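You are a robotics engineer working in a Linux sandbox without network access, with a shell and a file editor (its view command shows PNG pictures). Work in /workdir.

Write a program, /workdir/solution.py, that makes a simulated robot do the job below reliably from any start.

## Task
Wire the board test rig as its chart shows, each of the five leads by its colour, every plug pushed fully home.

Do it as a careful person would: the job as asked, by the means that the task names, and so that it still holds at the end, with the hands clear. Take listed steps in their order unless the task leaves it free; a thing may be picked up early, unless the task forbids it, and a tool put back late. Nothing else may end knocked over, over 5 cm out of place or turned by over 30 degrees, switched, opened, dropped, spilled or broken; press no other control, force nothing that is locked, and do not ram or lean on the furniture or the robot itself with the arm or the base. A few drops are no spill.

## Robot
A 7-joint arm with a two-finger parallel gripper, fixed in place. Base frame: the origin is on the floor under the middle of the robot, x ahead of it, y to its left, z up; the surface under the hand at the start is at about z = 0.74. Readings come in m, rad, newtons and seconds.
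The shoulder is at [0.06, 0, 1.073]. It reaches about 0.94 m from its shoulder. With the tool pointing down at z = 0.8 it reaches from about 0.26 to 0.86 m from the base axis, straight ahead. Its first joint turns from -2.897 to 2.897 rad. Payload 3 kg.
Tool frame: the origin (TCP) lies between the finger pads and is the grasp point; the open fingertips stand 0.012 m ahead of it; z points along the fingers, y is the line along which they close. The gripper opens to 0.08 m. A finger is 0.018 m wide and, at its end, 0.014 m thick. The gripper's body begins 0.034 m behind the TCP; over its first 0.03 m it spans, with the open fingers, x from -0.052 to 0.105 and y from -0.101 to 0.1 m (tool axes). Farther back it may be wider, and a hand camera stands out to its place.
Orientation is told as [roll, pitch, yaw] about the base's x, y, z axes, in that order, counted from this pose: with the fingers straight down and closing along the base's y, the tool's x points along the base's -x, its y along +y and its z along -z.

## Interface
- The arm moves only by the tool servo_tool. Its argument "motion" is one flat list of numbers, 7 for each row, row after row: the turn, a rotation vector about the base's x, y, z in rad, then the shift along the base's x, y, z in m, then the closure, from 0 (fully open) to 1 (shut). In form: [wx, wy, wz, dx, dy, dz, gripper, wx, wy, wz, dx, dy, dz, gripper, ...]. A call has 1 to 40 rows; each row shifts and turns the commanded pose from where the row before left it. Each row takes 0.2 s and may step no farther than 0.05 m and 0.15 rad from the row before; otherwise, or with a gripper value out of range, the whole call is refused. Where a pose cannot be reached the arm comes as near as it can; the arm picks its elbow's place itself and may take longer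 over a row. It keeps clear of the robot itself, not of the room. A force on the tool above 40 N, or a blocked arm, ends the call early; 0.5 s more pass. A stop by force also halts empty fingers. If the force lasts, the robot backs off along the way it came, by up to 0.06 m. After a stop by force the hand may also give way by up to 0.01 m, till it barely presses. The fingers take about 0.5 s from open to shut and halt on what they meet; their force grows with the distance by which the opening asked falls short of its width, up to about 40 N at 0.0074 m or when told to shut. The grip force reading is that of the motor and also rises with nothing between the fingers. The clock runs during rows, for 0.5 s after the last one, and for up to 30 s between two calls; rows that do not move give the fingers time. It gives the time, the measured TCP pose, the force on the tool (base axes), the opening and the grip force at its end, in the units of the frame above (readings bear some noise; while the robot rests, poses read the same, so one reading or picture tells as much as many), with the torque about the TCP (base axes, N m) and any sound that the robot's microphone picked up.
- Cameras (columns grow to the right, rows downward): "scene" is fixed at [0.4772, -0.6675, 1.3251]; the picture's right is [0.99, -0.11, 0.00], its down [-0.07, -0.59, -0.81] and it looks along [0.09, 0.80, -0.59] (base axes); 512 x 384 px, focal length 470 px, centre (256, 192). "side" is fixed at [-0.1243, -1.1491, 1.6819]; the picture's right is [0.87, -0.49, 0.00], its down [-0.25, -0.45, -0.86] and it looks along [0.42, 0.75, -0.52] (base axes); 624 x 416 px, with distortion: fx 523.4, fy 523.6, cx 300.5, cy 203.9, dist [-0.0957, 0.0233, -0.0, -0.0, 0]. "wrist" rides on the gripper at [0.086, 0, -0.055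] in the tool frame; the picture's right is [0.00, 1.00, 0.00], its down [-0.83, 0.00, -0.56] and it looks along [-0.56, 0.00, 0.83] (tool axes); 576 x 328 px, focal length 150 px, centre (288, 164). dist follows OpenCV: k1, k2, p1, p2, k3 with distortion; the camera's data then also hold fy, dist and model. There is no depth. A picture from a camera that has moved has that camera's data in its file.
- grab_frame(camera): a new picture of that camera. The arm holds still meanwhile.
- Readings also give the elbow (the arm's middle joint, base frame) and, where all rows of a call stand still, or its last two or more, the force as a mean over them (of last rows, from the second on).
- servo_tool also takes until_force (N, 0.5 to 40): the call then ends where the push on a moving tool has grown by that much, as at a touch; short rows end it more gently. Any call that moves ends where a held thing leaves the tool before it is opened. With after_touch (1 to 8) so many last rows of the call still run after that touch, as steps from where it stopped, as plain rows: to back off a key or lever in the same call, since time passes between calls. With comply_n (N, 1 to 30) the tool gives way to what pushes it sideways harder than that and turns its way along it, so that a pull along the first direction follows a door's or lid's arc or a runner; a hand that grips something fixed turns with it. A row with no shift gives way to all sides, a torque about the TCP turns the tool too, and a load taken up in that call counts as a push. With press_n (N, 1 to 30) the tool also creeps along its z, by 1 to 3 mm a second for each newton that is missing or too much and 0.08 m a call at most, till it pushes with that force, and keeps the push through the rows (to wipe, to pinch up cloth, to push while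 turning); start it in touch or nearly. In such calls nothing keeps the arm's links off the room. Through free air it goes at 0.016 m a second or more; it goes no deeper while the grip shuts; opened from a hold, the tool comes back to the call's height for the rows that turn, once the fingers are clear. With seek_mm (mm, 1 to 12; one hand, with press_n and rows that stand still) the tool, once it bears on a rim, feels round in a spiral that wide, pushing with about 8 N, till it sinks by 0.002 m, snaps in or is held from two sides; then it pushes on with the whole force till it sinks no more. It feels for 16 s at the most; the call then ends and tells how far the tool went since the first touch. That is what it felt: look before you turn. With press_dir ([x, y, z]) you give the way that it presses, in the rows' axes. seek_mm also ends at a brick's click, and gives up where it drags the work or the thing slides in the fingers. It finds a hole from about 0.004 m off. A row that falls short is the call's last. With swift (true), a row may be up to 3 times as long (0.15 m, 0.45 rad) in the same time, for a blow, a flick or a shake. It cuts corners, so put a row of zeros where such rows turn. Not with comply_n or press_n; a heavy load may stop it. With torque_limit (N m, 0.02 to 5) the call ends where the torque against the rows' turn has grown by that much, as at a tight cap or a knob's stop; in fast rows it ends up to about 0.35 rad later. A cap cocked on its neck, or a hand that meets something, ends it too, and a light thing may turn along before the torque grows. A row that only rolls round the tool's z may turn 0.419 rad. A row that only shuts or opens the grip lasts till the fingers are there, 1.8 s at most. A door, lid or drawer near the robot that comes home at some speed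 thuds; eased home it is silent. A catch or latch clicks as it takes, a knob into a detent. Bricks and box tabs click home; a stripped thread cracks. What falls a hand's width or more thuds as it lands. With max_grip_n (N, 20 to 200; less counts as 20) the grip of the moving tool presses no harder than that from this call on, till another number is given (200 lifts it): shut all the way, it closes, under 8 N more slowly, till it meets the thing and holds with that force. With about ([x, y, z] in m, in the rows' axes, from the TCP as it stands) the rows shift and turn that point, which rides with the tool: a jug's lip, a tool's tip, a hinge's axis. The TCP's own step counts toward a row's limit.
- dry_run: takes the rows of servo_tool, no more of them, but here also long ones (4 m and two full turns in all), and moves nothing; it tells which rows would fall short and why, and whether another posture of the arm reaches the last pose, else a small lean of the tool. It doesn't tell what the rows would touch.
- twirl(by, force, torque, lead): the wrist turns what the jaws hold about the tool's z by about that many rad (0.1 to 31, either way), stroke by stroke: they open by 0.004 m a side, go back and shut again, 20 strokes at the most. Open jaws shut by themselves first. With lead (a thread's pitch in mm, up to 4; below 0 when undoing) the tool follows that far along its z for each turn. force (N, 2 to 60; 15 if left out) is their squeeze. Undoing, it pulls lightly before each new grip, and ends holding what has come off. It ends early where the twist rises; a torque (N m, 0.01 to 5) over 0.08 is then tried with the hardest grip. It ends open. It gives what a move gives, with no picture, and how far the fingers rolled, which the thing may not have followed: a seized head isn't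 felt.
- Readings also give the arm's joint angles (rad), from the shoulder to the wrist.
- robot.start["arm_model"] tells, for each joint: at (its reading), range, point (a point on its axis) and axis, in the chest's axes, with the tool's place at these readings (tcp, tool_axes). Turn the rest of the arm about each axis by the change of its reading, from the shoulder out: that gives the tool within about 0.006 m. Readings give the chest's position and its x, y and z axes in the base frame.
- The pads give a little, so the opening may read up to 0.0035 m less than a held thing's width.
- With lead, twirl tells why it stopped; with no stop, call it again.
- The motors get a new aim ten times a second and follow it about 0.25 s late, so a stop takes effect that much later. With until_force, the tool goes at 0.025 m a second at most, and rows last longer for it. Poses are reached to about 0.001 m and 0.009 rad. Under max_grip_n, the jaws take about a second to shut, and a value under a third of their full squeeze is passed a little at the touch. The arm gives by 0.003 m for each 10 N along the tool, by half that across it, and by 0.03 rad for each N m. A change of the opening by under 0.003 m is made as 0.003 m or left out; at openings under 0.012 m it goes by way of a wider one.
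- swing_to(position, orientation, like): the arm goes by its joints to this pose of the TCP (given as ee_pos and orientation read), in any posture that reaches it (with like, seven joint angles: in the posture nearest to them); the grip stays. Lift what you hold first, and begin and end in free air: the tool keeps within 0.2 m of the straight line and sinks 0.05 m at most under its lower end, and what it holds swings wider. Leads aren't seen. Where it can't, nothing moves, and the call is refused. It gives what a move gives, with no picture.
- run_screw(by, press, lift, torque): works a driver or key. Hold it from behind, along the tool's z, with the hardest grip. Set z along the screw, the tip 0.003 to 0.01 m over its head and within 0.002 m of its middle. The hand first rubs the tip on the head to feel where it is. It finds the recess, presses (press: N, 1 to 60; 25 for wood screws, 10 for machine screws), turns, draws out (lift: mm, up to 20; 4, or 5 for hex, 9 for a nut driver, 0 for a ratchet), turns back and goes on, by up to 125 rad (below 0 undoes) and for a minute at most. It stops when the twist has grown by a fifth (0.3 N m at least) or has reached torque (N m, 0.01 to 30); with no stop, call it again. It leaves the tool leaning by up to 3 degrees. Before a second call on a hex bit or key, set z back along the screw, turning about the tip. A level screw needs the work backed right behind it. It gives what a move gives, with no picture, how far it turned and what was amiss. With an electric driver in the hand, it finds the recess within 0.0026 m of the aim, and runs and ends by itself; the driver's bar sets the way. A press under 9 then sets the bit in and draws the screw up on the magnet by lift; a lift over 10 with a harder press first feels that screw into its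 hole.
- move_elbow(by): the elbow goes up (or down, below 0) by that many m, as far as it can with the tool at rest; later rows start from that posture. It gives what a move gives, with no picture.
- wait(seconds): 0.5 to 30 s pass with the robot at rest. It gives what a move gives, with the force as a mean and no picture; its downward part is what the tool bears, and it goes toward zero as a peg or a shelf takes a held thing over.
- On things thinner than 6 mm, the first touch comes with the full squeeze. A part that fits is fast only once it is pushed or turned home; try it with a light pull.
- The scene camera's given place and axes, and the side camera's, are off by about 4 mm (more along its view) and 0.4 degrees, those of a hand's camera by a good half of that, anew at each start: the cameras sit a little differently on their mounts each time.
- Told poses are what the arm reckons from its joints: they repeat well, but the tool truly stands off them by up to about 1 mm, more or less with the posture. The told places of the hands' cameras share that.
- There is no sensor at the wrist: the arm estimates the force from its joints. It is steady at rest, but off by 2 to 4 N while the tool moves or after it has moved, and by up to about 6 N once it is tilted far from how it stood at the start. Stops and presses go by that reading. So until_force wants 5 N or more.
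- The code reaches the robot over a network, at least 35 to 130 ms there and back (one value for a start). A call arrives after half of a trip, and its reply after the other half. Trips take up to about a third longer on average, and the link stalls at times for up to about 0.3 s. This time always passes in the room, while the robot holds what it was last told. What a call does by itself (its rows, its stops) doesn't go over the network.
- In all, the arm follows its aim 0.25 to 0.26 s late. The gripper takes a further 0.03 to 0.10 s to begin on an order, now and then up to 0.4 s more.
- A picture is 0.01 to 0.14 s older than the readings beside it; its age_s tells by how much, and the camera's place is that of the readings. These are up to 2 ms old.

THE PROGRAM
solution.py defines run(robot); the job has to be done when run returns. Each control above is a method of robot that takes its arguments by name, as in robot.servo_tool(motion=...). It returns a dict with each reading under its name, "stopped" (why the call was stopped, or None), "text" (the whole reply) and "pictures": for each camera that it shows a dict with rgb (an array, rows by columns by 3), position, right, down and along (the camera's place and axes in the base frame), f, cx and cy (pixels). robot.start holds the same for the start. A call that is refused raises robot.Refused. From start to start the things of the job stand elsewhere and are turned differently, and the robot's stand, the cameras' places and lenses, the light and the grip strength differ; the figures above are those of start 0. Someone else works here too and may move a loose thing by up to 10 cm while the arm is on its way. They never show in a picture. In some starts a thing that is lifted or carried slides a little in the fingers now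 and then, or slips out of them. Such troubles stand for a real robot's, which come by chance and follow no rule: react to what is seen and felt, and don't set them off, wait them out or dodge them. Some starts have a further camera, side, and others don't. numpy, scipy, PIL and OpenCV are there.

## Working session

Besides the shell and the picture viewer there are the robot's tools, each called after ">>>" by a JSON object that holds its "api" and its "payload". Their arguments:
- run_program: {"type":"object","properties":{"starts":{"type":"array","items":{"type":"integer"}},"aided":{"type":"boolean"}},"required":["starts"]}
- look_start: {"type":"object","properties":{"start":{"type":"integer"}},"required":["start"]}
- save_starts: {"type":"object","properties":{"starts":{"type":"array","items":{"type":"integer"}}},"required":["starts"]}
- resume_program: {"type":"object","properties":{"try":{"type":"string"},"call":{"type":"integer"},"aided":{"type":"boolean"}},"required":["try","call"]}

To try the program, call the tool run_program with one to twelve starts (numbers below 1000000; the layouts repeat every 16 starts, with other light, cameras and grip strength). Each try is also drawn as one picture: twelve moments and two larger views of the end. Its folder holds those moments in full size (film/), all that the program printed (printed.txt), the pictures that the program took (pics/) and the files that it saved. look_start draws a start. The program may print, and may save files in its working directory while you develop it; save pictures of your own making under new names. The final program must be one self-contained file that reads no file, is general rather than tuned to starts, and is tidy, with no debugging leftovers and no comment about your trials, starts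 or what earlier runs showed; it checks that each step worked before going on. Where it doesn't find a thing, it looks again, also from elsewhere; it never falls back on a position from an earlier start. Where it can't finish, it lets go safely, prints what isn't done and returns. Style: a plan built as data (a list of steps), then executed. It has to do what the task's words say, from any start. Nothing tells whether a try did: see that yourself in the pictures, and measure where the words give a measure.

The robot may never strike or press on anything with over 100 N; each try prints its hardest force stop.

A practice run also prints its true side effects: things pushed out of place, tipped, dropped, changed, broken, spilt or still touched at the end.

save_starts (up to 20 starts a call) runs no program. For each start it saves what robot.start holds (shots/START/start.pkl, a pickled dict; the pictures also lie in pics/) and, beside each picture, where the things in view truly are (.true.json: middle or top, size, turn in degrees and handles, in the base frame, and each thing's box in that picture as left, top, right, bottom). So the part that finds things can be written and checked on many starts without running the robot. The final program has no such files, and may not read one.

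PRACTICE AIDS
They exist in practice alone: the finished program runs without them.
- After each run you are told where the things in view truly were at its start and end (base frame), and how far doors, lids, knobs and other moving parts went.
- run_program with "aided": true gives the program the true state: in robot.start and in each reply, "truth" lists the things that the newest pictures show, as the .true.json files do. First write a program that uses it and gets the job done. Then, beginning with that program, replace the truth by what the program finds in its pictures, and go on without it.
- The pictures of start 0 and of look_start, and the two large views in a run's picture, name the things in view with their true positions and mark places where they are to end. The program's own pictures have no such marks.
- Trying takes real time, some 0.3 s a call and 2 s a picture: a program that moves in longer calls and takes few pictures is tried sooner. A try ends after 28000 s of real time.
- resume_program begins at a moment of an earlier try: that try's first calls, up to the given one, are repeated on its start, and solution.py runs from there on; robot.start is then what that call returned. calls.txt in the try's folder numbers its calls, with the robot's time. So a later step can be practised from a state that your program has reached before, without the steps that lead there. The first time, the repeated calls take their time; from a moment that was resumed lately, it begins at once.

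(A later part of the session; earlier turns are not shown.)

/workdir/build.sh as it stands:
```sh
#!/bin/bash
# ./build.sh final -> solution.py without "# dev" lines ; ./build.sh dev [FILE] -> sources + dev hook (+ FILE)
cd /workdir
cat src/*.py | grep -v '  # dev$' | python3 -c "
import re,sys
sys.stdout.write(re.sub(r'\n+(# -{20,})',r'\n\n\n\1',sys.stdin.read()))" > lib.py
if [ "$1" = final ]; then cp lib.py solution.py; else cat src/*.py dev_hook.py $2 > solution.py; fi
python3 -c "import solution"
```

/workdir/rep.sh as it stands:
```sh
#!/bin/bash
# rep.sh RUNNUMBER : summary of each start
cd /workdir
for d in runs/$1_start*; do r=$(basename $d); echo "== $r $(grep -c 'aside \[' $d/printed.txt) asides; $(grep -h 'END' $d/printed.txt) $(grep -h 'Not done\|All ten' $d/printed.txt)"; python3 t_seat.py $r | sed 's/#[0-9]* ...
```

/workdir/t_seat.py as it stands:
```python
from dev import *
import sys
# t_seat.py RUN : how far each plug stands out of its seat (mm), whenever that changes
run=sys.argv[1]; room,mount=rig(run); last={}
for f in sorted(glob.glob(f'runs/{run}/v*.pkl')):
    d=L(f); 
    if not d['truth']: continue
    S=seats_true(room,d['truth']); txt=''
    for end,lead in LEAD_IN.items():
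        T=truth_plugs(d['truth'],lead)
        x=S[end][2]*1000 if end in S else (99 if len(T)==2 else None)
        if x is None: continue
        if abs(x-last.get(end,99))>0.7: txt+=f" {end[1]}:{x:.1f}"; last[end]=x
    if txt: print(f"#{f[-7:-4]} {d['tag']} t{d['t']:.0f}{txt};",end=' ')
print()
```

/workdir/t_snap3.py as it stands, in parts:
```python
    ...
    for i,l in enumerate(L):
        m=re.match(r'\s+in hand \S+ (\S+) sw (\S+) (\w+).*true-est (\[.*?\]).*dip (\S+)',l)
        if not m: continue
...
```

>>> {"api": "run_program", "payload": {"starts": [188,189,190,191,192,193], "aided": true}}

```text
start 188: the program ran to its end; ended at 1634 s after 1413 calls; force stops 0; side effects: none; picture: runs/059_start188/film.png
truly, at the start (base frame, m): red test lead middle [0.409, 0.249, 0.743]; red banana plug middle [0.386, 0.152, 0.746], turned 179.0 degrees; red banana plug middle [0.428, 0.151, 0.746], turned 179.0 degrees; yellow test lead middle [0.387, -0.031, 0.743]; yellow banana plug middle [0.385, 0.074, 0.746], turned -10.0 degrees; yellow banana plug middle [0.426, 0.066, 0.746], turned -10.0 degrees; black test lead middle [0.619, 0.289, 0.742]; black banana plug middle [0.557, 0.161, 0.746], turned 145.0 degrees; black banana plug middle [0.591, 0.137, 0.746], turned 145.0 degrees; white usb lead middle [0.599, -0.107, 0.742]; white wide usb plug middle [0.588, -0.01, 0.744], turned -6.0 degrees; white small usb plug middle [0.63, -0.015, 0.744], turned -6.0 degrees; blue usb lead middle [0.643, -0.294, 0.742]; blue wide usb plug middle [0.611, -0.197, 0.744], turned 6.0 degrees; blue small usb plug middle [0.653, -0.193, 0.744], turned 6.0 degrees
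truly, at the end (base frame, m): red test lead middle [0.629, 0.246, 0.778]; red banana plug middle [0.683, 0.219, 0.787], turned 91.0 degrees; red banana plug middle [0.684, 0.302, 0.766], turned -90.0 degrees; yellow test lead middle [0.73, 0.136, 0.846]; yellow banana plug middle [0.683, 0.19, 0.787], turned -134.0 degrees; yellow banana plug middle [0.691, 0.078, 0.779], turned 90.0 degrees; black test lead middle [0.64, 0.203, 0.779]; black banana plug middle [0.684, 0.378, 0.766], turned -90.0 degrees; black banana plug middle [0.691, 0.04, 0.779], turned 90.0 degrees; white usb lead middle [0.588, -0.203, 0.747]; white wide usb plug middle [0.673, -0.235, 0.754], turned -90.0 degrees; white small usb plug middle [0.672, -0.157, 0.753], turned -90.0 degrees; blue usb lead middle [0.586, -0.079, 0.746]; blue wide usb plug middle [0.672, -0.113, 0.753], turned -90.0 degrees; blue small usb plug middle [0.662, -0.012, 0.753], turned -90.0 degrees
                                                                                                                                                                                                                                                                                                                                                                                                                                                                                                                                                                                                                                                                                                                                                                                                                                                                                                                                                                                                                                                                                                                                                                                                                                                                                                                                                                                                                                                                                          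                                                                                                                                                                                                                                                                                                                                                                                                                                                                                                                                                                                                                                                                                                                                                                                                                                                                                                                                                                                                                                                                                                        .

start 189: the program ran to its end; ended at 1559 s after 1327 calls; force stops 0; side effects: none; picture: runs/059_start189/film.png
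truly, at the start (base frame, m): red test lead middle [0.235, 0.513, 0.743]; red banana plug middle [0.295, 0.433, 0.746], turned -131.0 degrees; red banana plug middle [0.322, 0.464, 0.746], turned -131.0 degrees; yellow test lead middle [0.464, 0.331, 0.743]; yellow banana plug middle [0.365, 0.365, 0.746], turned 59.0 degrees; yellow banana plug middle [0.386, 0.401, 0.746], turned 59.0 degrees; black test lead middle [0.387, 0.651, 0.742]; black banana plug middle [0.463, 0.534, 0.746], turned -159.0 degrees; black banana plug middle [0.503, 0.549, 0.746], turned -160.0 degrees; white usb lead middle [0.597, 0.248, 0.742]; white wide usb plug middle [0.543, 0.329, 0.744], turned 21.0 degrees; white small usb plug middle [0.582, 0.343, 0.744], turned 21.0 degrees; blue usb lead middle [0.738, 0.279, 0.742]; blue wide usb plug middle [0.648, 0.326, 0.744], turned 50.0 degrees; blue small usb plug middle [0.676, 0.358, 0.744], turned 50.0 degrees
truly, at the end (base frame, m): red test lead middle [0.376, 0.654, 0.779]; red banana plug middle [0.434, 0.673, 0.787], turned 136.0 degrees; red banana plug middle [0.376, 0.733, 0.766], turned -45.0 degrees; yellow test lead middle [0.529, 0.649, 0.838]; yellow banana plug middle [0.455, 0.653, 0.787], turned -88.0 degrees; yellow banana plug middle [0.539, 0.579, 0.779], turned 136.0 degrees; black test lead middle [0.417, 0.623, 0.775]; black banana plug middle [0.567, 0.552, 0.779], turned 135.0 degrees; black banana plug middle [0.322, 0.786, 0.766], turned -45.0 degrees; white usb lead middle [0.661, 0.31, 0.747]; white wide usb plug middle [0.748, 0.345, 0.754], turned -45.0 degrees; white small usb plug middle [0.693, 0.399, 0.753], turned -45.0 degrees; blue usb lead middle [0.578, 0.394, 0.747]; blue wide usb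 plug middle [0.662, 0.431, 0.753], turned -45.0 degrees; blue small usb plug middle [0.583, 0.495, 0.753], turned -45.0 degrees
                                                                                                                                                                                                                                                                                                                                                                                                                                                                                                                                                                                                                                                                                                                                                                                                                                                                                                                                                                                                                                                                                                                                                                                                                                                                                                                                                                                                                                                                                                                                                                                                                                                                                                                                                                                                                                                                                                                                                                                                                                                                                                                                                                                                                                                                                                                                                               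                                                                                                                                                                                                                                   .

start 190: the program ran to its end; ended at 2409 s after 1881 calls; force stops 0; side effects: none; picture: runs/059_start190/film.png
truly, at the start (base frame, m): red test lead middle [0.239, 0.538, 0.743]; red banana plug middle [0.321, 0.481, 0.746], turned -112.0 degrees; red banana plug middle [0.337, 0.52, 0.746], turned -112.0 degrees; yellow test lead middle [0.499, 0.29, 0.743]; yellow banana plug middle [0.395, 0.279, 0.746], turned 85.0 degrees; yellow banana plug middle [0.399, 0.32, 0.746], turned 85.0 degrees; black test lead middle [0.382, 0.531, 0.742]; black banana plug middle [0.491, 0.422, 0.746], turned -110.0 degrees; black banana plug middle [0.506, 0.462, 0.746], turned -110.0 degrees; white usb lead middle [0.643, 0.198, 0.742]; white wide usb plug middle [0.548, 0.216, 0.744], turned 68.0 degrees; white small usb plug middle [0.559, 0.239, 0.744], turned 78.0 degrees; blue usb lead middle [0.732, 0.232, 0.742]; blue wide usb plug middle [0.651, 0.293, 0.744], turned 41.0 degrees; blue small usb plug middle [0.683, 0.321, 0.744], turned 41.0 degrees
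truly, at the end (base frame, m): red test lead middle [0.386, 0.604, 0.798]; red banana plug middle [0.434, 0.602, 0.787], turned 135.0 degrees; red banana plug middle [0.376, 0.661, 0.766], turned -21.0 degrees; yellow test lead middle [0.528, 0.579, 0.839]; yellow banana plug middle [0.455, 0.582, 0.787], turned -93.0 degrees; yellow banana plug middle [0.539, 0.508, 0.779], turned 136.0 degrees; black test lead middle [0.391, 0.599, 0.786]; black banana plug middle [0.567, 0.482, 0.779], turned -134.0 degrees; black banana plug middle [0.322, 0.715, 0.766], turned -45.0 degrees; white usb lead middle [0.672, 0.234, 0.748]; white wide usb plug middle [0.748, 0.274, 0.754], turned -45.0 degrees; white small usb plug middle [0.693, 0.329, 0.753], turned -45.0 degrees; blue usb lead middle [0.565, 0.325, 0.747]; blue wide usb plug middle [0.662, 0.36, 0.753], turned -45.0 degrees; blue small usb plug middle [0.583, 0.425, 0.753], turned -45.0 degrees
                                                                                                                                                                                                                                                                                                                                                                                                                                                                                                                                                                                                                                                                                                                                                                                                                                                                                                                                                                                                                                                                                                                                                                                                                                                                                                                                                                                                                                                                                          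                                                                                                                                                                                                                                                                                                                                                                                                                                                                                                                                                                                                                                                                                                                                                                                                                                                                                                                                                                                                                                                                                                        .

start 191: the program ran to its end; ended at 2049 s after 1804 calls; force stops 0; side effects: none; picture: runs/059_start191/film.png
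truly, at the start (base frame, m): red test lead middle [0.47, 0.152, 0.743]; red banana plug middle [0.436, 0.058, 0.746], turned 173.0 degrees; red banana plug middle [0.478, 0.052, 0.746], turned 173.0 degrees; yellow test lead middle [0.594, -0.206, 0.743]; yellow banana plug middle [0.567, -0.124, 0.746], turned 31.0 degrees; yellow banana plug middle [0.603, -0.103, 0.746], turned 31.0 degrees; black test lead middle [0.617, 0.162, 0.742]; black banana plug middle [0.578, 0.021, 0.746], turned 161.0 degrees; black banana plug middle [0.618, 0.008, 0.746], turned 161.0 degrees; white usb lead middle [0.486, -0.323, 0.742]; white wide usb plug middle [0.493, -0.226, 0.744], turned -17.0 degrees; white small usb plug middle [0.533, -0.238, 0.744], turned -17.0 degrees; blue usb lead middle [0.611, -0.313, 0.742]; blue wide usb plug middle [0.636, -0.215, 0.744], turned -26.0 degrees; blue small usb plug middle [0.673, -0.234, 0.744], turned -26.0 degrees
truly, at the end (base frame, m): red test lead middle [0.63, 0.096, 0.777]; red banana plug middle [0.683, 0.069, 0.787], turned 91.0 degrees; red banana plug middle [0.684, 0.152, 0.766], turned -90.0 degrees; yellow test lead middle [0.684, -0.038, 0.796]; yellow banana plug middle [0.691, -0.072, 0.779], turned 87.0 degrees; yellow banana plug middle [0.683, 0.04, 0.787], turned 134.0 degrees; black test lead middle [0.644, 0.053, 0.778]; black banana plug middle [0.684, 0.228, 0.766], turned -90.0 degrees; black banana plug middle [0.691, -0.11, 0.779], turned 90.0 degrees; white usb lead middle [0.589, -0.355, 0.747]; white wide usb plug middle [0.673, -0.385, 0.754], turned -90.0 degrees; white small usb plug middle [0.672, -0.307, 0.753], turned -90.0 degrees; blue usb lead middle [0.579, -0.216, 0.747]; blue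 wide usb plug middle [0.673, -0.263, 0.753], turned -90.0 degrees; blue small usb plug middle [0.662, -0.162, 0.753], turned -90.0 degrees
                                                                                                                                                                                                                                                                                                                                                                                                                                                                                                                                                                                                                                                                                                                                                                                                                                                                                                                                                                                                                                                                                                                                                                                                                                                                                                                                                                                                                                                                                                                                                                                                                                                                                                                                                                                                                                                                                                                                                                                                                                                                                                                                                                                                                                                                                                                                                    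                                                                                                                                                                                                                                              .

start 192: the program ran to its end; ended at 1426 s after 1214 calls; force stops 0; side effects: none; picture: runs/059_start192/film.png
truly, at the start (base frame, m): red test lead middle [0.512, 0.359, 0.743]; red banana plug middle [0.489, 0.262, 0.746], turned 179.0 degrees; red banana plug middle [0.531, 0.261, 0.746], turned 179.0 degrees; yellow test lead middle [0.467, 0.023, 0.743]; yellow banana plug middle [0.458, 0.128, 0.746], turned -7.0 degrees; yellow banana plug middle [0.5, 0.123, 0.746], turned -7.0 degrees; black test lead middle [0.59, 0.277, 0.742]; black banana plug middle [0.601, 0.125, 0.746], turned -168.0 degrees; black banana plug middle [0.642, 0.134, 0.746], turned -168.0 degrees; white usb lead middle [0.461, -0.226, 0.742]; white wide usb plug middle [0.474, -0.13, 0.744], turned -20.0 degrees; white small usb plug middle [0.513, -0.144, 0.744], turned -20.0 degrees; blue usb lead middle [0.569, -0.185, 0.742]; blue wide usb plug middle [0.583, -0.085, 0.744], turned -20.0 degrees; blue small usb plug middle [0.622, -0.1, 0.744], turned -20.0 degrees
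truly, at the end (base frame, m): red test lead middle [0.622, 0.251, 0.792]; red banana plug middle [0.683, 0.219, 0.787], turned 95.0 degrees; red banana plug middle [0.684, 0.302, 0.766], turned -90.0 degrees; yellow test lead middle [0.732, 0.136, 0.841]; yellow banana plug middle [0.683, 0.19, 0.787], turned -135.0 degrees; yellow banana plug middle [0.691, 0.078, 0.779], turned 91.0 degrees; black test lead middle [0.642, 0.202, 0.78]; black banana plug middle [0.684, 0.378, 0.766], turned 90.0 degrees; black banana plug middle [0.691, 0.04, 0.779], turned -90.0 degrees; white usb lead middle [0.59, -0.209, 0.747]; white wide usb plug middle [0.673, -0.235, 0.754], turned -90.0 degrees; white small usb plug middle [0.672, -0.157, 0.753], turned -90.0 degrees; blue usb lead middle [0.579, -0.066, 0.747]; blue wide usb plug middle [0.673, -0.113, 0.753], turned -90.0 degrees; blue small usb plug middle [0.662, -0.012, 0.753], turned -90.0 degrees
                                                                                                                                                                                                                                                                                                                                                                                                                                                                                                                                                                                                                                                                                                                                                                                                                                                                                                                                                                                                                                                                                                                                                                                                                                                                                                                                                                                                                                                                                          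                                                                                                                                                                                                                                                                                                                                                                                                                                                                                                                                                                                                                                                                                                                                                                                                                                                                                                                                                                                                                                                                                                        .

start 193: the program ran to its end; ended at 1213 s after 1061 calls; force stops 0; side effects: none; picture: runs/059_start193/film.png
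truly, at the start (base frame, m): red test lead middle [0.329, 0.381, 0.743]; red banana plug middle [0.338, 0.281, 0.746], turned -162.0 degrees; red banana plug middle [0.378, 0.294, 0.746], turned -162.0 degrees; yellow test lead middle [0.503, 0.206, 0.743]; yellow banana plug middle [0.461, 0.302, 0.746], turned 12.0 degrees; yellow banana plug middle [0.502, 0.311, 0.746], turned 12.0 degrees; black test lead middle [0.377, 0.493, 0.742]; black banana plug middle [0.503, 0.408, 0.746], turned -116.0 degrees; black banana plug middle [0.521, 0.446, 0.746], turned -116.0 degrees; white usb lead middle [0.676, 0.055, 0.742]; white wide usb plug middle [0.631, 0.141, 0.744], turned 15.0 degrees; white small usb plug middle [0.672, 0.152, 0.744], turned 15.0 degrees; blue usb lead middle [0.747, 0.151, 0.742]; blue wide usb plug middle [0.675, 0.222, 0.744], turned 34.0 degrees; blue small usb plug middle [0.71, 0.245, 0.744], turned 33.0 degrees
truly, at the end (base frame, m): red test lead middle [0.44, 0.512, 0.792]; red banana plug middle [0.505, 0.532, 0.787], turned 135.0 degrees; red banana plug middle [0.447, 0.591, 0.766], turned -45.0 degrees; yellow test lead middle [0.596, 0.507, 0.845]; yellow banana plug middle [0.525, 0.511, 0.787], turned -90.0 degrees; yellow banana plug middle [0.61, 0.438, 0.779], turned 135.0 degrees; black test lead middle [0.487, 0.49, 0.774]; black banana plug middle [0.637, 0.411, 0.779], turned 136.0 degrees; black banana plug middle [0.393, 0.645, 0.766], turned -45.0 degrees; white usb lead middle [0.736, 0.166, 0.747]; white wide usb plug middle [0.819, 0.203, 0.754], turned -45.0 degrees; white small usb plug middle [0.763, 0.258, 0.753], turned -45.0 degrees; blue usb lead middle [0.634, 0.256, 0.747]; blue wide usb plug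 middle [0.732, 0.289, 0.753], turned -45.0 degrees; blue small usb plug middle [0.654, 0.354, 0.753], turned -45.0 degrees
                                                                                                                                                                                                                                                                                                                                                                                                                                                                                                                                                                                                                                                                                                                                                                                                                                                                                                                                                                                                                                                                                                                                                                                                                                                                                                                                                                                                                                                                                                                                                                                                                                                                                                                                                                                                                                                                                                                                                                                                                                                                                                                                                                                                                                                                                                                                                                    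                                                                                                                                                                                                                              .
```

```bash
cd /workdir; ./rep.sh 059; grep -h "approach" runs/059_*/printed.txt | sort | uniq -c | sort -k3 | head -30
```

```text
== 059_start188 6 asides; END 1634.3  All ten plugs are home.
t250 -:-0.2; t376 +:-0.3; t457 A:-0.6; t717 BAT+:-0.4; t800 COM:-0.6; t1063 USB:0.2; t1135 OUT:0.5; t1216 IN:-0.5; t1414 5V:-0.2; t1577 BAT-:-0.4; 
Trouble in step ('connect', 'white', 0, 1): the fingers closed on nothing
== 059_start189 5 asides; END 1558.5  All ten plugs are home.
t262 -:0.0; t447 +:-0.8; t553 A:0.1; t754 BAT+:0.2; t851 COM:0.1; t960 USB:-0.1; t1037 OUT:0.1; t1183 IN:-0.9; t1244 IN:-0.2; t1329 5V:0.0; t1496 BAT-:0.2; 
== 059_start190 12 asides; END 2409.4  All ten plugs are home.
t284 -:0.3; t474 +:0.2; t621 +:99.0; t848 A:-0.9; t979 BAT+:-0.5; t1087 COM:-0.9; t1275 OUT:0.5; t1358 USB:-0.3; t1503 IN:-0.6; t1588 5V:0.5; t1946 +:0.2; t2302 -:1.0 +:0.9; t2346 BAT-:-0.5; 
    [stop] 587.2 stopped in row 6: the force on the tool changed by as much a [5.1, 3.6, 0.4] [0.2345, 0.6025, 0.7702]
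Trouble in step ('connect', 'red', 0, 1): the lead snagged
    [stop] 595.2 stopped in row 33: the force on the tool changed by as much  [3.1, 6.8, -2.5] [0.309, 0.5797, 0.7733]
    [stop] 606.6 stopped in row 5: the force on the tool changed by as much a [4.3, 8.3, -3.0] [0.3091, 0.5818, 0.7916]
Trouble in step ('inspect', 'supply'): the plug is not in its socket
    look red n2 -33.34 out 12.0
    look red n3 -33.34 out 12.0
== 059_start191 10 asides; END 2048.9  All ten plugs are home.
t255 -:-0.1; t448 +:-0.2; t741 A:-0.7; t1023 BAT+:-0.4; t1223 COM:-0.7; t1471 USB:0.2; t1544 OUT:0.1; t1687 IN:-0.0; t1824 5V:-0.1; t1992 BAT-:-0.4; 
Trouble in step ('connect', 'red', 0, 1): the plug did not go in
Trouble in step ('connect', 'yellow', 1, 0): the plug is no longer where it was
== 059_start192 3 asides; END 1425.7  All ten plugs are home.
t330 -:0.0; t458 +:-0.0; t542 A:-0.4; t740 BAT+:-0.3; t831 COM:-0.4; t941 USB:0.4; t1015 OUT:0.0; t1096 IN:0.0; t1192 5V:0.1; t1367 BAT-:-0.3; 
== 059_start193 1 asides; END 1212.9  All ten plugs are home.
t244 -:-0.4; t362 +:-0.4; t446 A:-0.4; t574 BAT+:-0.1; t672 COM:-0.4; t779 USB:-0.5; t853 OUT:1.3; t924 IN:0.3; t1000 5V:0.7; t1154 BAT-:-0.1; 
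      2     approach + 1 [-26. -22.   0.]
      1     approach + 2 [-26.  -8.  21.]
      4     approach + 3 [-26.  22.   0.]
      3     approach - 1 [-26. -22.   0.]
      1     approach - 2 [-26.  -7.  21.]
      1     approach - 2 [-26.  -8.  21.]
      1     approach - 3 [-26.  22.   0.]
      6     approach 5V 0 [0. 0. 0.]
      3     approach A 1 [  0. -22.  11.]
      3     approach A 2 [21. -8. 11.]
      1     approach A 3 [-0. 22. 11.]
      2     approach BAT+ 1 [  0. -22.  11.]
      1     approach BAT+ 2 [21. -8. 11.]
      1     approach BAT+ 3 [ 0. 22. 11.]
      2     approach BAT+ 3 [-0. 22. 11.]
      1     approach BAT- 1 [ -0. -22.  11.]
      3     approach BAT- 2 [21. -8. 11.]
      2     approach BAT- 3 [  0. -22.  11.]
      1     approach COM 1 [ -0. -22.  11.]
      3     approach COM 2 [21. -8. 11.]
      2     approach COM 3 [  0. -22.  11.]
      6     approach IN 0 [0. 0. 0.]
      6     approach OUT 0 [0. 0. 0.]
      6     approach USB 0 [0. 0. 0.]
```

```bash
cd /workdir && for s in 190 191; do echo == $s; grep -v "try \|touch\|look \|hover" runs/059_start$s/printed.txt | awk '/^connect black/,/^draw_out white/' | cut -c1-150 | sed 's/true-est//' | grep -v "^    find" | head -75; done
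```

```text
== 190
connect black 0 94.2
    shift grasp banana 0.0 skew 0.0 cov 0.0 -3 20 [ 9.734   0.     14.1894]
    grip 0.0113 31.8
    aside [-150.  -60.    6.] 0
    grip 0.0113 31.6
    approach - 1 [-26. -22.   0.]
    in hand 0.0113 - sw -0 banana [-3, 188, 25] y0 d0 r0 #38  [1.0, 0.5, 0.7] yaw -0 dip 0
    push 14.1:1 12.1:3 10.7:7 7.3:7 6.2:10 3.0:9 1.0:12 0.9:21 0.9:22 | side [-0.1 -0.6] [-8.  2.]
    push 0.9:7 0.9:13 0.8:21 0.8:26 | side [0.1 0.2] [-8.  5.]
draw_out black 0.07 (-130, -50, 0) 274.7
    shift grasp banana 0.0 skew 0.0 cov 0.0 -6 0 [14.    0.    7.65]
    grip 0.0113 32.2
    aside [-150. -120.    6.] 0
connect red 0 1 378.9
    grip 0.0113 32.2
    approach + 3 [-26.  22.   0.]
    in hand 0.0113 + sw -0 banana [-4, 111, 26] y-0 d0 r0 #62  [0.8, 0.1, -0.0] yaw -1 dip 0
    push 14.3:-1 11.8:3 9.8:6 6.8:6 5.6:11 1.6:10 0.9:14 0.9:22 | side [ 0.  -0.7] [-4.  4.]
    push 0.8:8 0.7:15 0.7:23 0.6:25 0.6:28 | side [0.4 0.3] [-7.  5.]
    shift grasp banana 0.0 skew 0.0 cov 0.0 -9 0 [14.    0.    7.65]
    grip 0.011 31.6
    aside [-150.   30.    6.] 30
    shift grasp cable 0.163 skew 0.0 cov 0.069 105 0 [8.  0.  7.1]
    grip 0.0028 32.1
    aside [-90. 150.   2.] -150
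    [stop] 587.2 stopped in row 6: the force on the tool changed by as much a [5.1, 3.6, 0.4] [0.2345, 0.6025, 0.7702]
Trouble in step ('connect', 'red', 0, 1): the lead snagged
    aside [-90.  90.   2.] -150
    [stop] 595.2 stopped in row 33: the force on the tool changed by as much  [3.1, 6.8, -2.5] [0.309, 0.5797, 0.7733]
    [stop] 606.6 stopped in row 5: the force on the tool changed by as much a [4.3, 8.3, -3.0] [0.3091, 0.5818, 0.7916]
connect red 0 1 616.1
    shift grasp banana 0.0 skew 0.0 cov 0.0 52 20 [ 2.2164  0.     11.4533]
    grip 0.0108 31.5
    aside [-210.   -0.    6.] 0
    shift grasp banana 0.0 skew 0.0 cov 0.0 38 0 [21.    0.    7.65]
    grip 0.0113 32.1
    aside [-180.  -60.    6.] 0
    grip 0.0115 32.1
    approach A 1 [  0. -22.  11.]
    in hand 0.0115 A sw 0 banana [18, 30, 68] y-180 d90 r0 #102  [1.6, -0.7, 0.6] yaw -0 dip 89
    push 14.5:2 11.7:4 9.8:8 6.4:6 5.7:10 4.7:14 3.9:17 0.0:14 -0.1:19 -0.1:21 -0.1:23 | side [ 0.6 -0.4] [2. 4.]
    push 0.0:5 0.0:10 -0.1:15 -0.1:20 -0.2:23 -0.3:27 | side [ 0.7 -0.2] [2. 9.]
inspect meter 843.9
set_aside black (-220, 90, 0) 852.2
connect yellow 1 0 884.6
    grip 0.0113 32.1
    approach BAT+ 3 [ 0. 22. 11.]
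    in hand 0.0113 BAT+ sw -0 banana [25, -111, 60] y180 d90 r0 #120  [0.3, -0.4, -0.3] yaw 0 dip 90
    push 13.1:1 11.1:4 9.1:7 6.3:6 5.4:10 4.2:14 -0.1:12 -0.1:17 -0.1:21 | side [0.9 0.6] [1. 3.]
    push -0.1:6 -0.1:13 -0.2:19 -0.2:25 -0.2:28 | side [1.  0.4] [-1.  4.]
    grip 0.0115 31.8
    approach COM 2 [21. -8. 11.]
    in hand 0.0113 COM sw 45 banana [17, -1, 69] y-135 d90 r0 #129  [0.6, -0.8, 1.6] yaw 90 dip 86
    push 14.4:-0 13.6:6 13.6:11 | side [-0.1  0.1] [-3.  3.]
    push 13.6:1 12.3:2 9.8:4 6.5:4 6.3:9 5.6:13 4.8:18 4.3:20 4.1:21 | side [ 0.2 -0.5] [-2.  1.]
    push 4.0:6 3.7:11 -0.9:12 -0.9:16 -0.9:22 -1.0:26 -1.0:27 | side [0.5 0.2] [-4.  4.]
    push -0.0:4 -0.0:10 -0.1:16 -0.1:22 -0.1:26 -0.1:28 | side [0.7 0.3] [-7.  6.]
draw_out white 0.11 (-190, -340, 0) 1081.4
connect black 0 1710.3
draw_out black 0.07 (-130, -50, 0) 1710.3
connect red 0 1 1742.6
    shift grasp banana 0.0 skew 0.0 cov 0.0 -4 0 [21.    0.    7.65]
    grip 0.015 32.2
    aside [-120.  -60.    6.] 90
    grip 0.0113 32.0
    approach + 3 [-26.  22.   0.]
    in hand 0.0113 + sw -0 banana [-3, 113, 26] y0 d0 r0 #228  [0.6, -0.1, -1.1] yaw 58 dip -4
    push 14.0:2 11.9:4 10.4:8 7.7:8 7.7:17 7.7:22 | side [-0.1 -0.5] [-4.  2.]
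    push 14.1:0 13.4:4 10.7:8 8.2:8 7.5:15 7.5:22 | side [0.2 1. ] [-6.  4.]
    push 7.4:5 7.1:13 6.0:18 5.5:23 5.0:26 5.0:27 | side [0.2 0.1] [-5.  6.]
    push 4.9:8 4.6:12 0.2:9 0.0:18 -0.1:23 -0.1:28 | side [0.5 0.3] [-6.  6.]
    push 0.0:9 -0.4:15 -0.5:20 -0.6:28 | side [0.1 0.2] [-8.  7.]
inspect meter 1935.9
    push -0.1:5 -0.2:11 -0.2:14 -0.3:20 -0.4:25 -0.4:27 | side [0.3 0.2] [3. 8.]
set_aside black (-220, 90, 0) 1971.8
== 191
connect black 0 83.3
    shift grasp banana 0.0 skew 0.0 cov 0.0 -8 0 [14.    0.    7.65]
    grip 0.0111 38.9
    aside [-120.   90.    6.] 60
    grip 0.0115 38.8
    approach - 2 [-26.  -8.  21.]
    in hand 0.0115 - sw -0 banana [-3, 188, 26] y-0 d-0 r0 #38  [1.0, -0.3, 0.9] yaw -1 dip -2
    push 13.8:0 12.3:3 10.1:6 6.9:4 5.7:9 4.6:13 0.4:10 0.3:17 0.2:21 0.2:23 | side [ 0.  -0.8] [-6.  2.]
    push 0.2:7 0.1:13 0.0:21 -0.1:27 | side [0.5 0.3] [-9.  5.]
draw_out black 0.07 (-130, -50, 0) 246.4
    shift grasp banana 0.0 skew 0.0 cov 0.0 -4 0 [14.    0.    7.65]
    grip 0.0111 38.7
    aside [-180. -120.    6.] 0
connect red 0 1 344.1
    grip 0.0115 39.1
    approach + 1 [-26. -22.   0.]
    in hand 0.0111 + sw -0 banana [-3, 112, 26] y0 d0 r0 #62  [0.7, -0.2, 0.7] yaw 0 dip 0
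    push 14.7:-0 11.9:3 10.3:5 6.9:3 5.9:8 4.8:12 0.7:9 0.7:17 0.7:21 0.6:24 | side [-0.1 -0.7] [-5.  2.]
    push 0.6:7 0.6:12 0.5:21 0.4:25 0.4:28 | side [-0.3  0.2] [-3.  6.]
    grip 0.0115 39.4
    approach A 2 [21. -8. 11.]
    in hand 0.0111 A sw 0 banana [17, 29, 68] y-180 d90 r0 #71  [1.6, -0.5, 2.8] yaw -0 dip 83
    push 15.4:3 15.2:8 15.2:14 | side [-0.5  0.5] [1. 4.]
    push 15.4:2 15.4:8 15.3:14 | side [ 0.2 -0.1] [2. 3.]
    push 15.3:3 15.1:8 15.0:14 | side [-0.4 -0.2] [1. 4.]
    push 15.4:2 15.3:9 15.3:15 | side [-0.2  0.1] [0. 3.]
    push 15.2:2 15.2:8 15.1:14 | side [0.3 0.5] [0. 6.]
    push 15.2:3 15.0:8 14.9:14 | side [-0.4 -0.1] [0. 3.]
    push 15.4:3 15.2:9 15.1:14 | side [ 0.1 -0.3] [1. 3.]
    push 14.4:-0 12.3:3 11.4:7 9.4:8 8.9:14 8.5:18 8.4:21 | side [ 0.3 -0.6] [1. 4.]
    push 15.4:3 15.4:9 15.3:14 | side [-0.5  0.1] [1. 4.]
    push 15.4:2 15.4:9 13.5:6 8.7:7 8.3:11 8.3:17 | side [-1.1 -1. ] [-2.  2.]
    push 15.3:2 15.1:9 15.0:14 | side [0.2 0.1] [1. 3.]
    push 15.4:4 15.3:7 15.2:14 | side [0.2 0.6] [2. 5.]
    push 15.2:4 15.0:10 | side [-0.  -0.1] [1. 3.]
    push 15.3:4 15.2:10 | side [ 0.2 -0.6] [0. 2.]
    push 15.3:2 15.2:8 15.2:14 | side [0.3 0.2] [1. 3.]
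    push 14.6:4 14.6:9 14.6:15 | side [0.1 0.6] [-0.  6.]
    push 15.5:4 15.5:9 | side [-0.3 -0.2] [1. 3.]
    push 15.2:3 15.2:8 15.2:14 | side [0.1 0. ] [0. 3.]
Trouble in step ('connect', 'red', 0, 1): the plug did not go in
    aside [-240.   30.    6.] 0
connect red 0 1 650.1
    grip 0.0111 38.7
    approach A 2 [21. -8. 11.]
    in hand 0.0111 A sw 0 banana [16, 30, 69] y180 d90 r0 #80  [0.2, 0.4, -0.2] yaw 0 dip 89
    push 13.5:0 11.6:2 9.7:4 6.2:4 5.8:6 5.8:6! 4.9:9 4.1:12 4.1:12! -0.1:11 -0.1:14 -0.1:14! -0.2:20 -0.1:22 | side [ 0.2 -0.3] [-0.  8.]
    push 0.1:6 -0.2:10 -0.3:15 -0.3:21 -0.5:26 | side [-0.  0.] [1. 7.]
inspect meter 737.4
set_aside black (-220, 90, 0) 744.9
    shift grasp banana 0.0 skew 0.0 cov 0.0 -11 0 [14.    0.    7.65]
    grip 0.0111 39.3
    aside [-240.   90.    6.] 0
connect yellow 1 0 842.1
    shift grasp banana 0.0 skew 0.0 cov 0.0 -11 180 [-14.     0.     7.65]
    grip 0.0111 39.2
    aside [-150. -150.    6.] 0
    grip 0.0115 39.2
    approach BAT+ 1 [  0. -22.  11.]
    in hand 0.0111 BAT+ sw -0 banana [23, -113, 60] y-180 d90 r0 #117  [0.2, -0.2, 1.5] yaw -0 dip 85
    push 14.1:0 14.0:6 14.0:10 | side [-0.5 -0. ] [-0.  3.]
    push 13.9:0 13.5:5 12.9:7 9.2:6 6.7:8 6.6:14 6.2:18 6.0:22 | side [ 0.3 -1.5] [-1.  3.]
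    push 5.9:6 4.9:10 4.1:14 -0.1:11 -0.2:18 -0.3:24 -0.3:24 -0.3:24! -0.3:26 | side [0.3 0.4] [ 1. 10.]
    push -0.0:5 -0.1:10 -0.3:16 -0.4:22 -0.2:26 -0.2:26 | side [0.3 0.2] [-2.  9.]
    shift grasp banana 0.0 skew 0.0 cov 0.0 -2 0 [14.    0.    7.65]
    grip 0.0155 39.2
    aside [-210. -120.    6.] 0
Trouble in step ('connect', 'yellow', 1, 0): the plug is no longer where it was
connect yellow 1 0 1123.3
    grip 0.0111 38.8
    approach COM 3 [  0. -22.  11.]
    in hand 0.0111 COM sw 45 banana [17, -1, 69] y-135 d90 r0 #142  [1.1, -0.1, -0.6] yaw 0 dip 85
    push 14.5:-0 12.5:3 10.3:5 7.5:5 7.4:12 6.6:17 5.8:20 5.6:21 | side [ 0.2 -0. ] [-3.  3.]
    push 5.5:7 4.2:13 0.1:9 0.0:17 -0.1:25 -0.1:27 | side [ 0.1 -0.1] [-3.  2.]
    push -0.1:8 -0.1:15 -0.2:23 -0.3:27 | side [-0.3  0.2] [-3.  2.]
```

```bash
cd /workdir && ./build.sh final && md5sum solution.py && wc -l solution.py && awk 'length>120' solution.py; grep -n "print(" solution.py; grep -n "# dev\|truth\|open(" solution.py; python3 -m pyflakes solution.py 2>&1 | head
```

```text
e39d86e8d2da4d0eb40ece40ed249f9e  solution.py
1925 solution.py
1909:            print(f"Trouble in step {step}: {trouble}")
1925:    print("Not done: " + "; ".join(missing) if missing else "All ten plugs are home.")
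python3.13: No module named pyflakes
```

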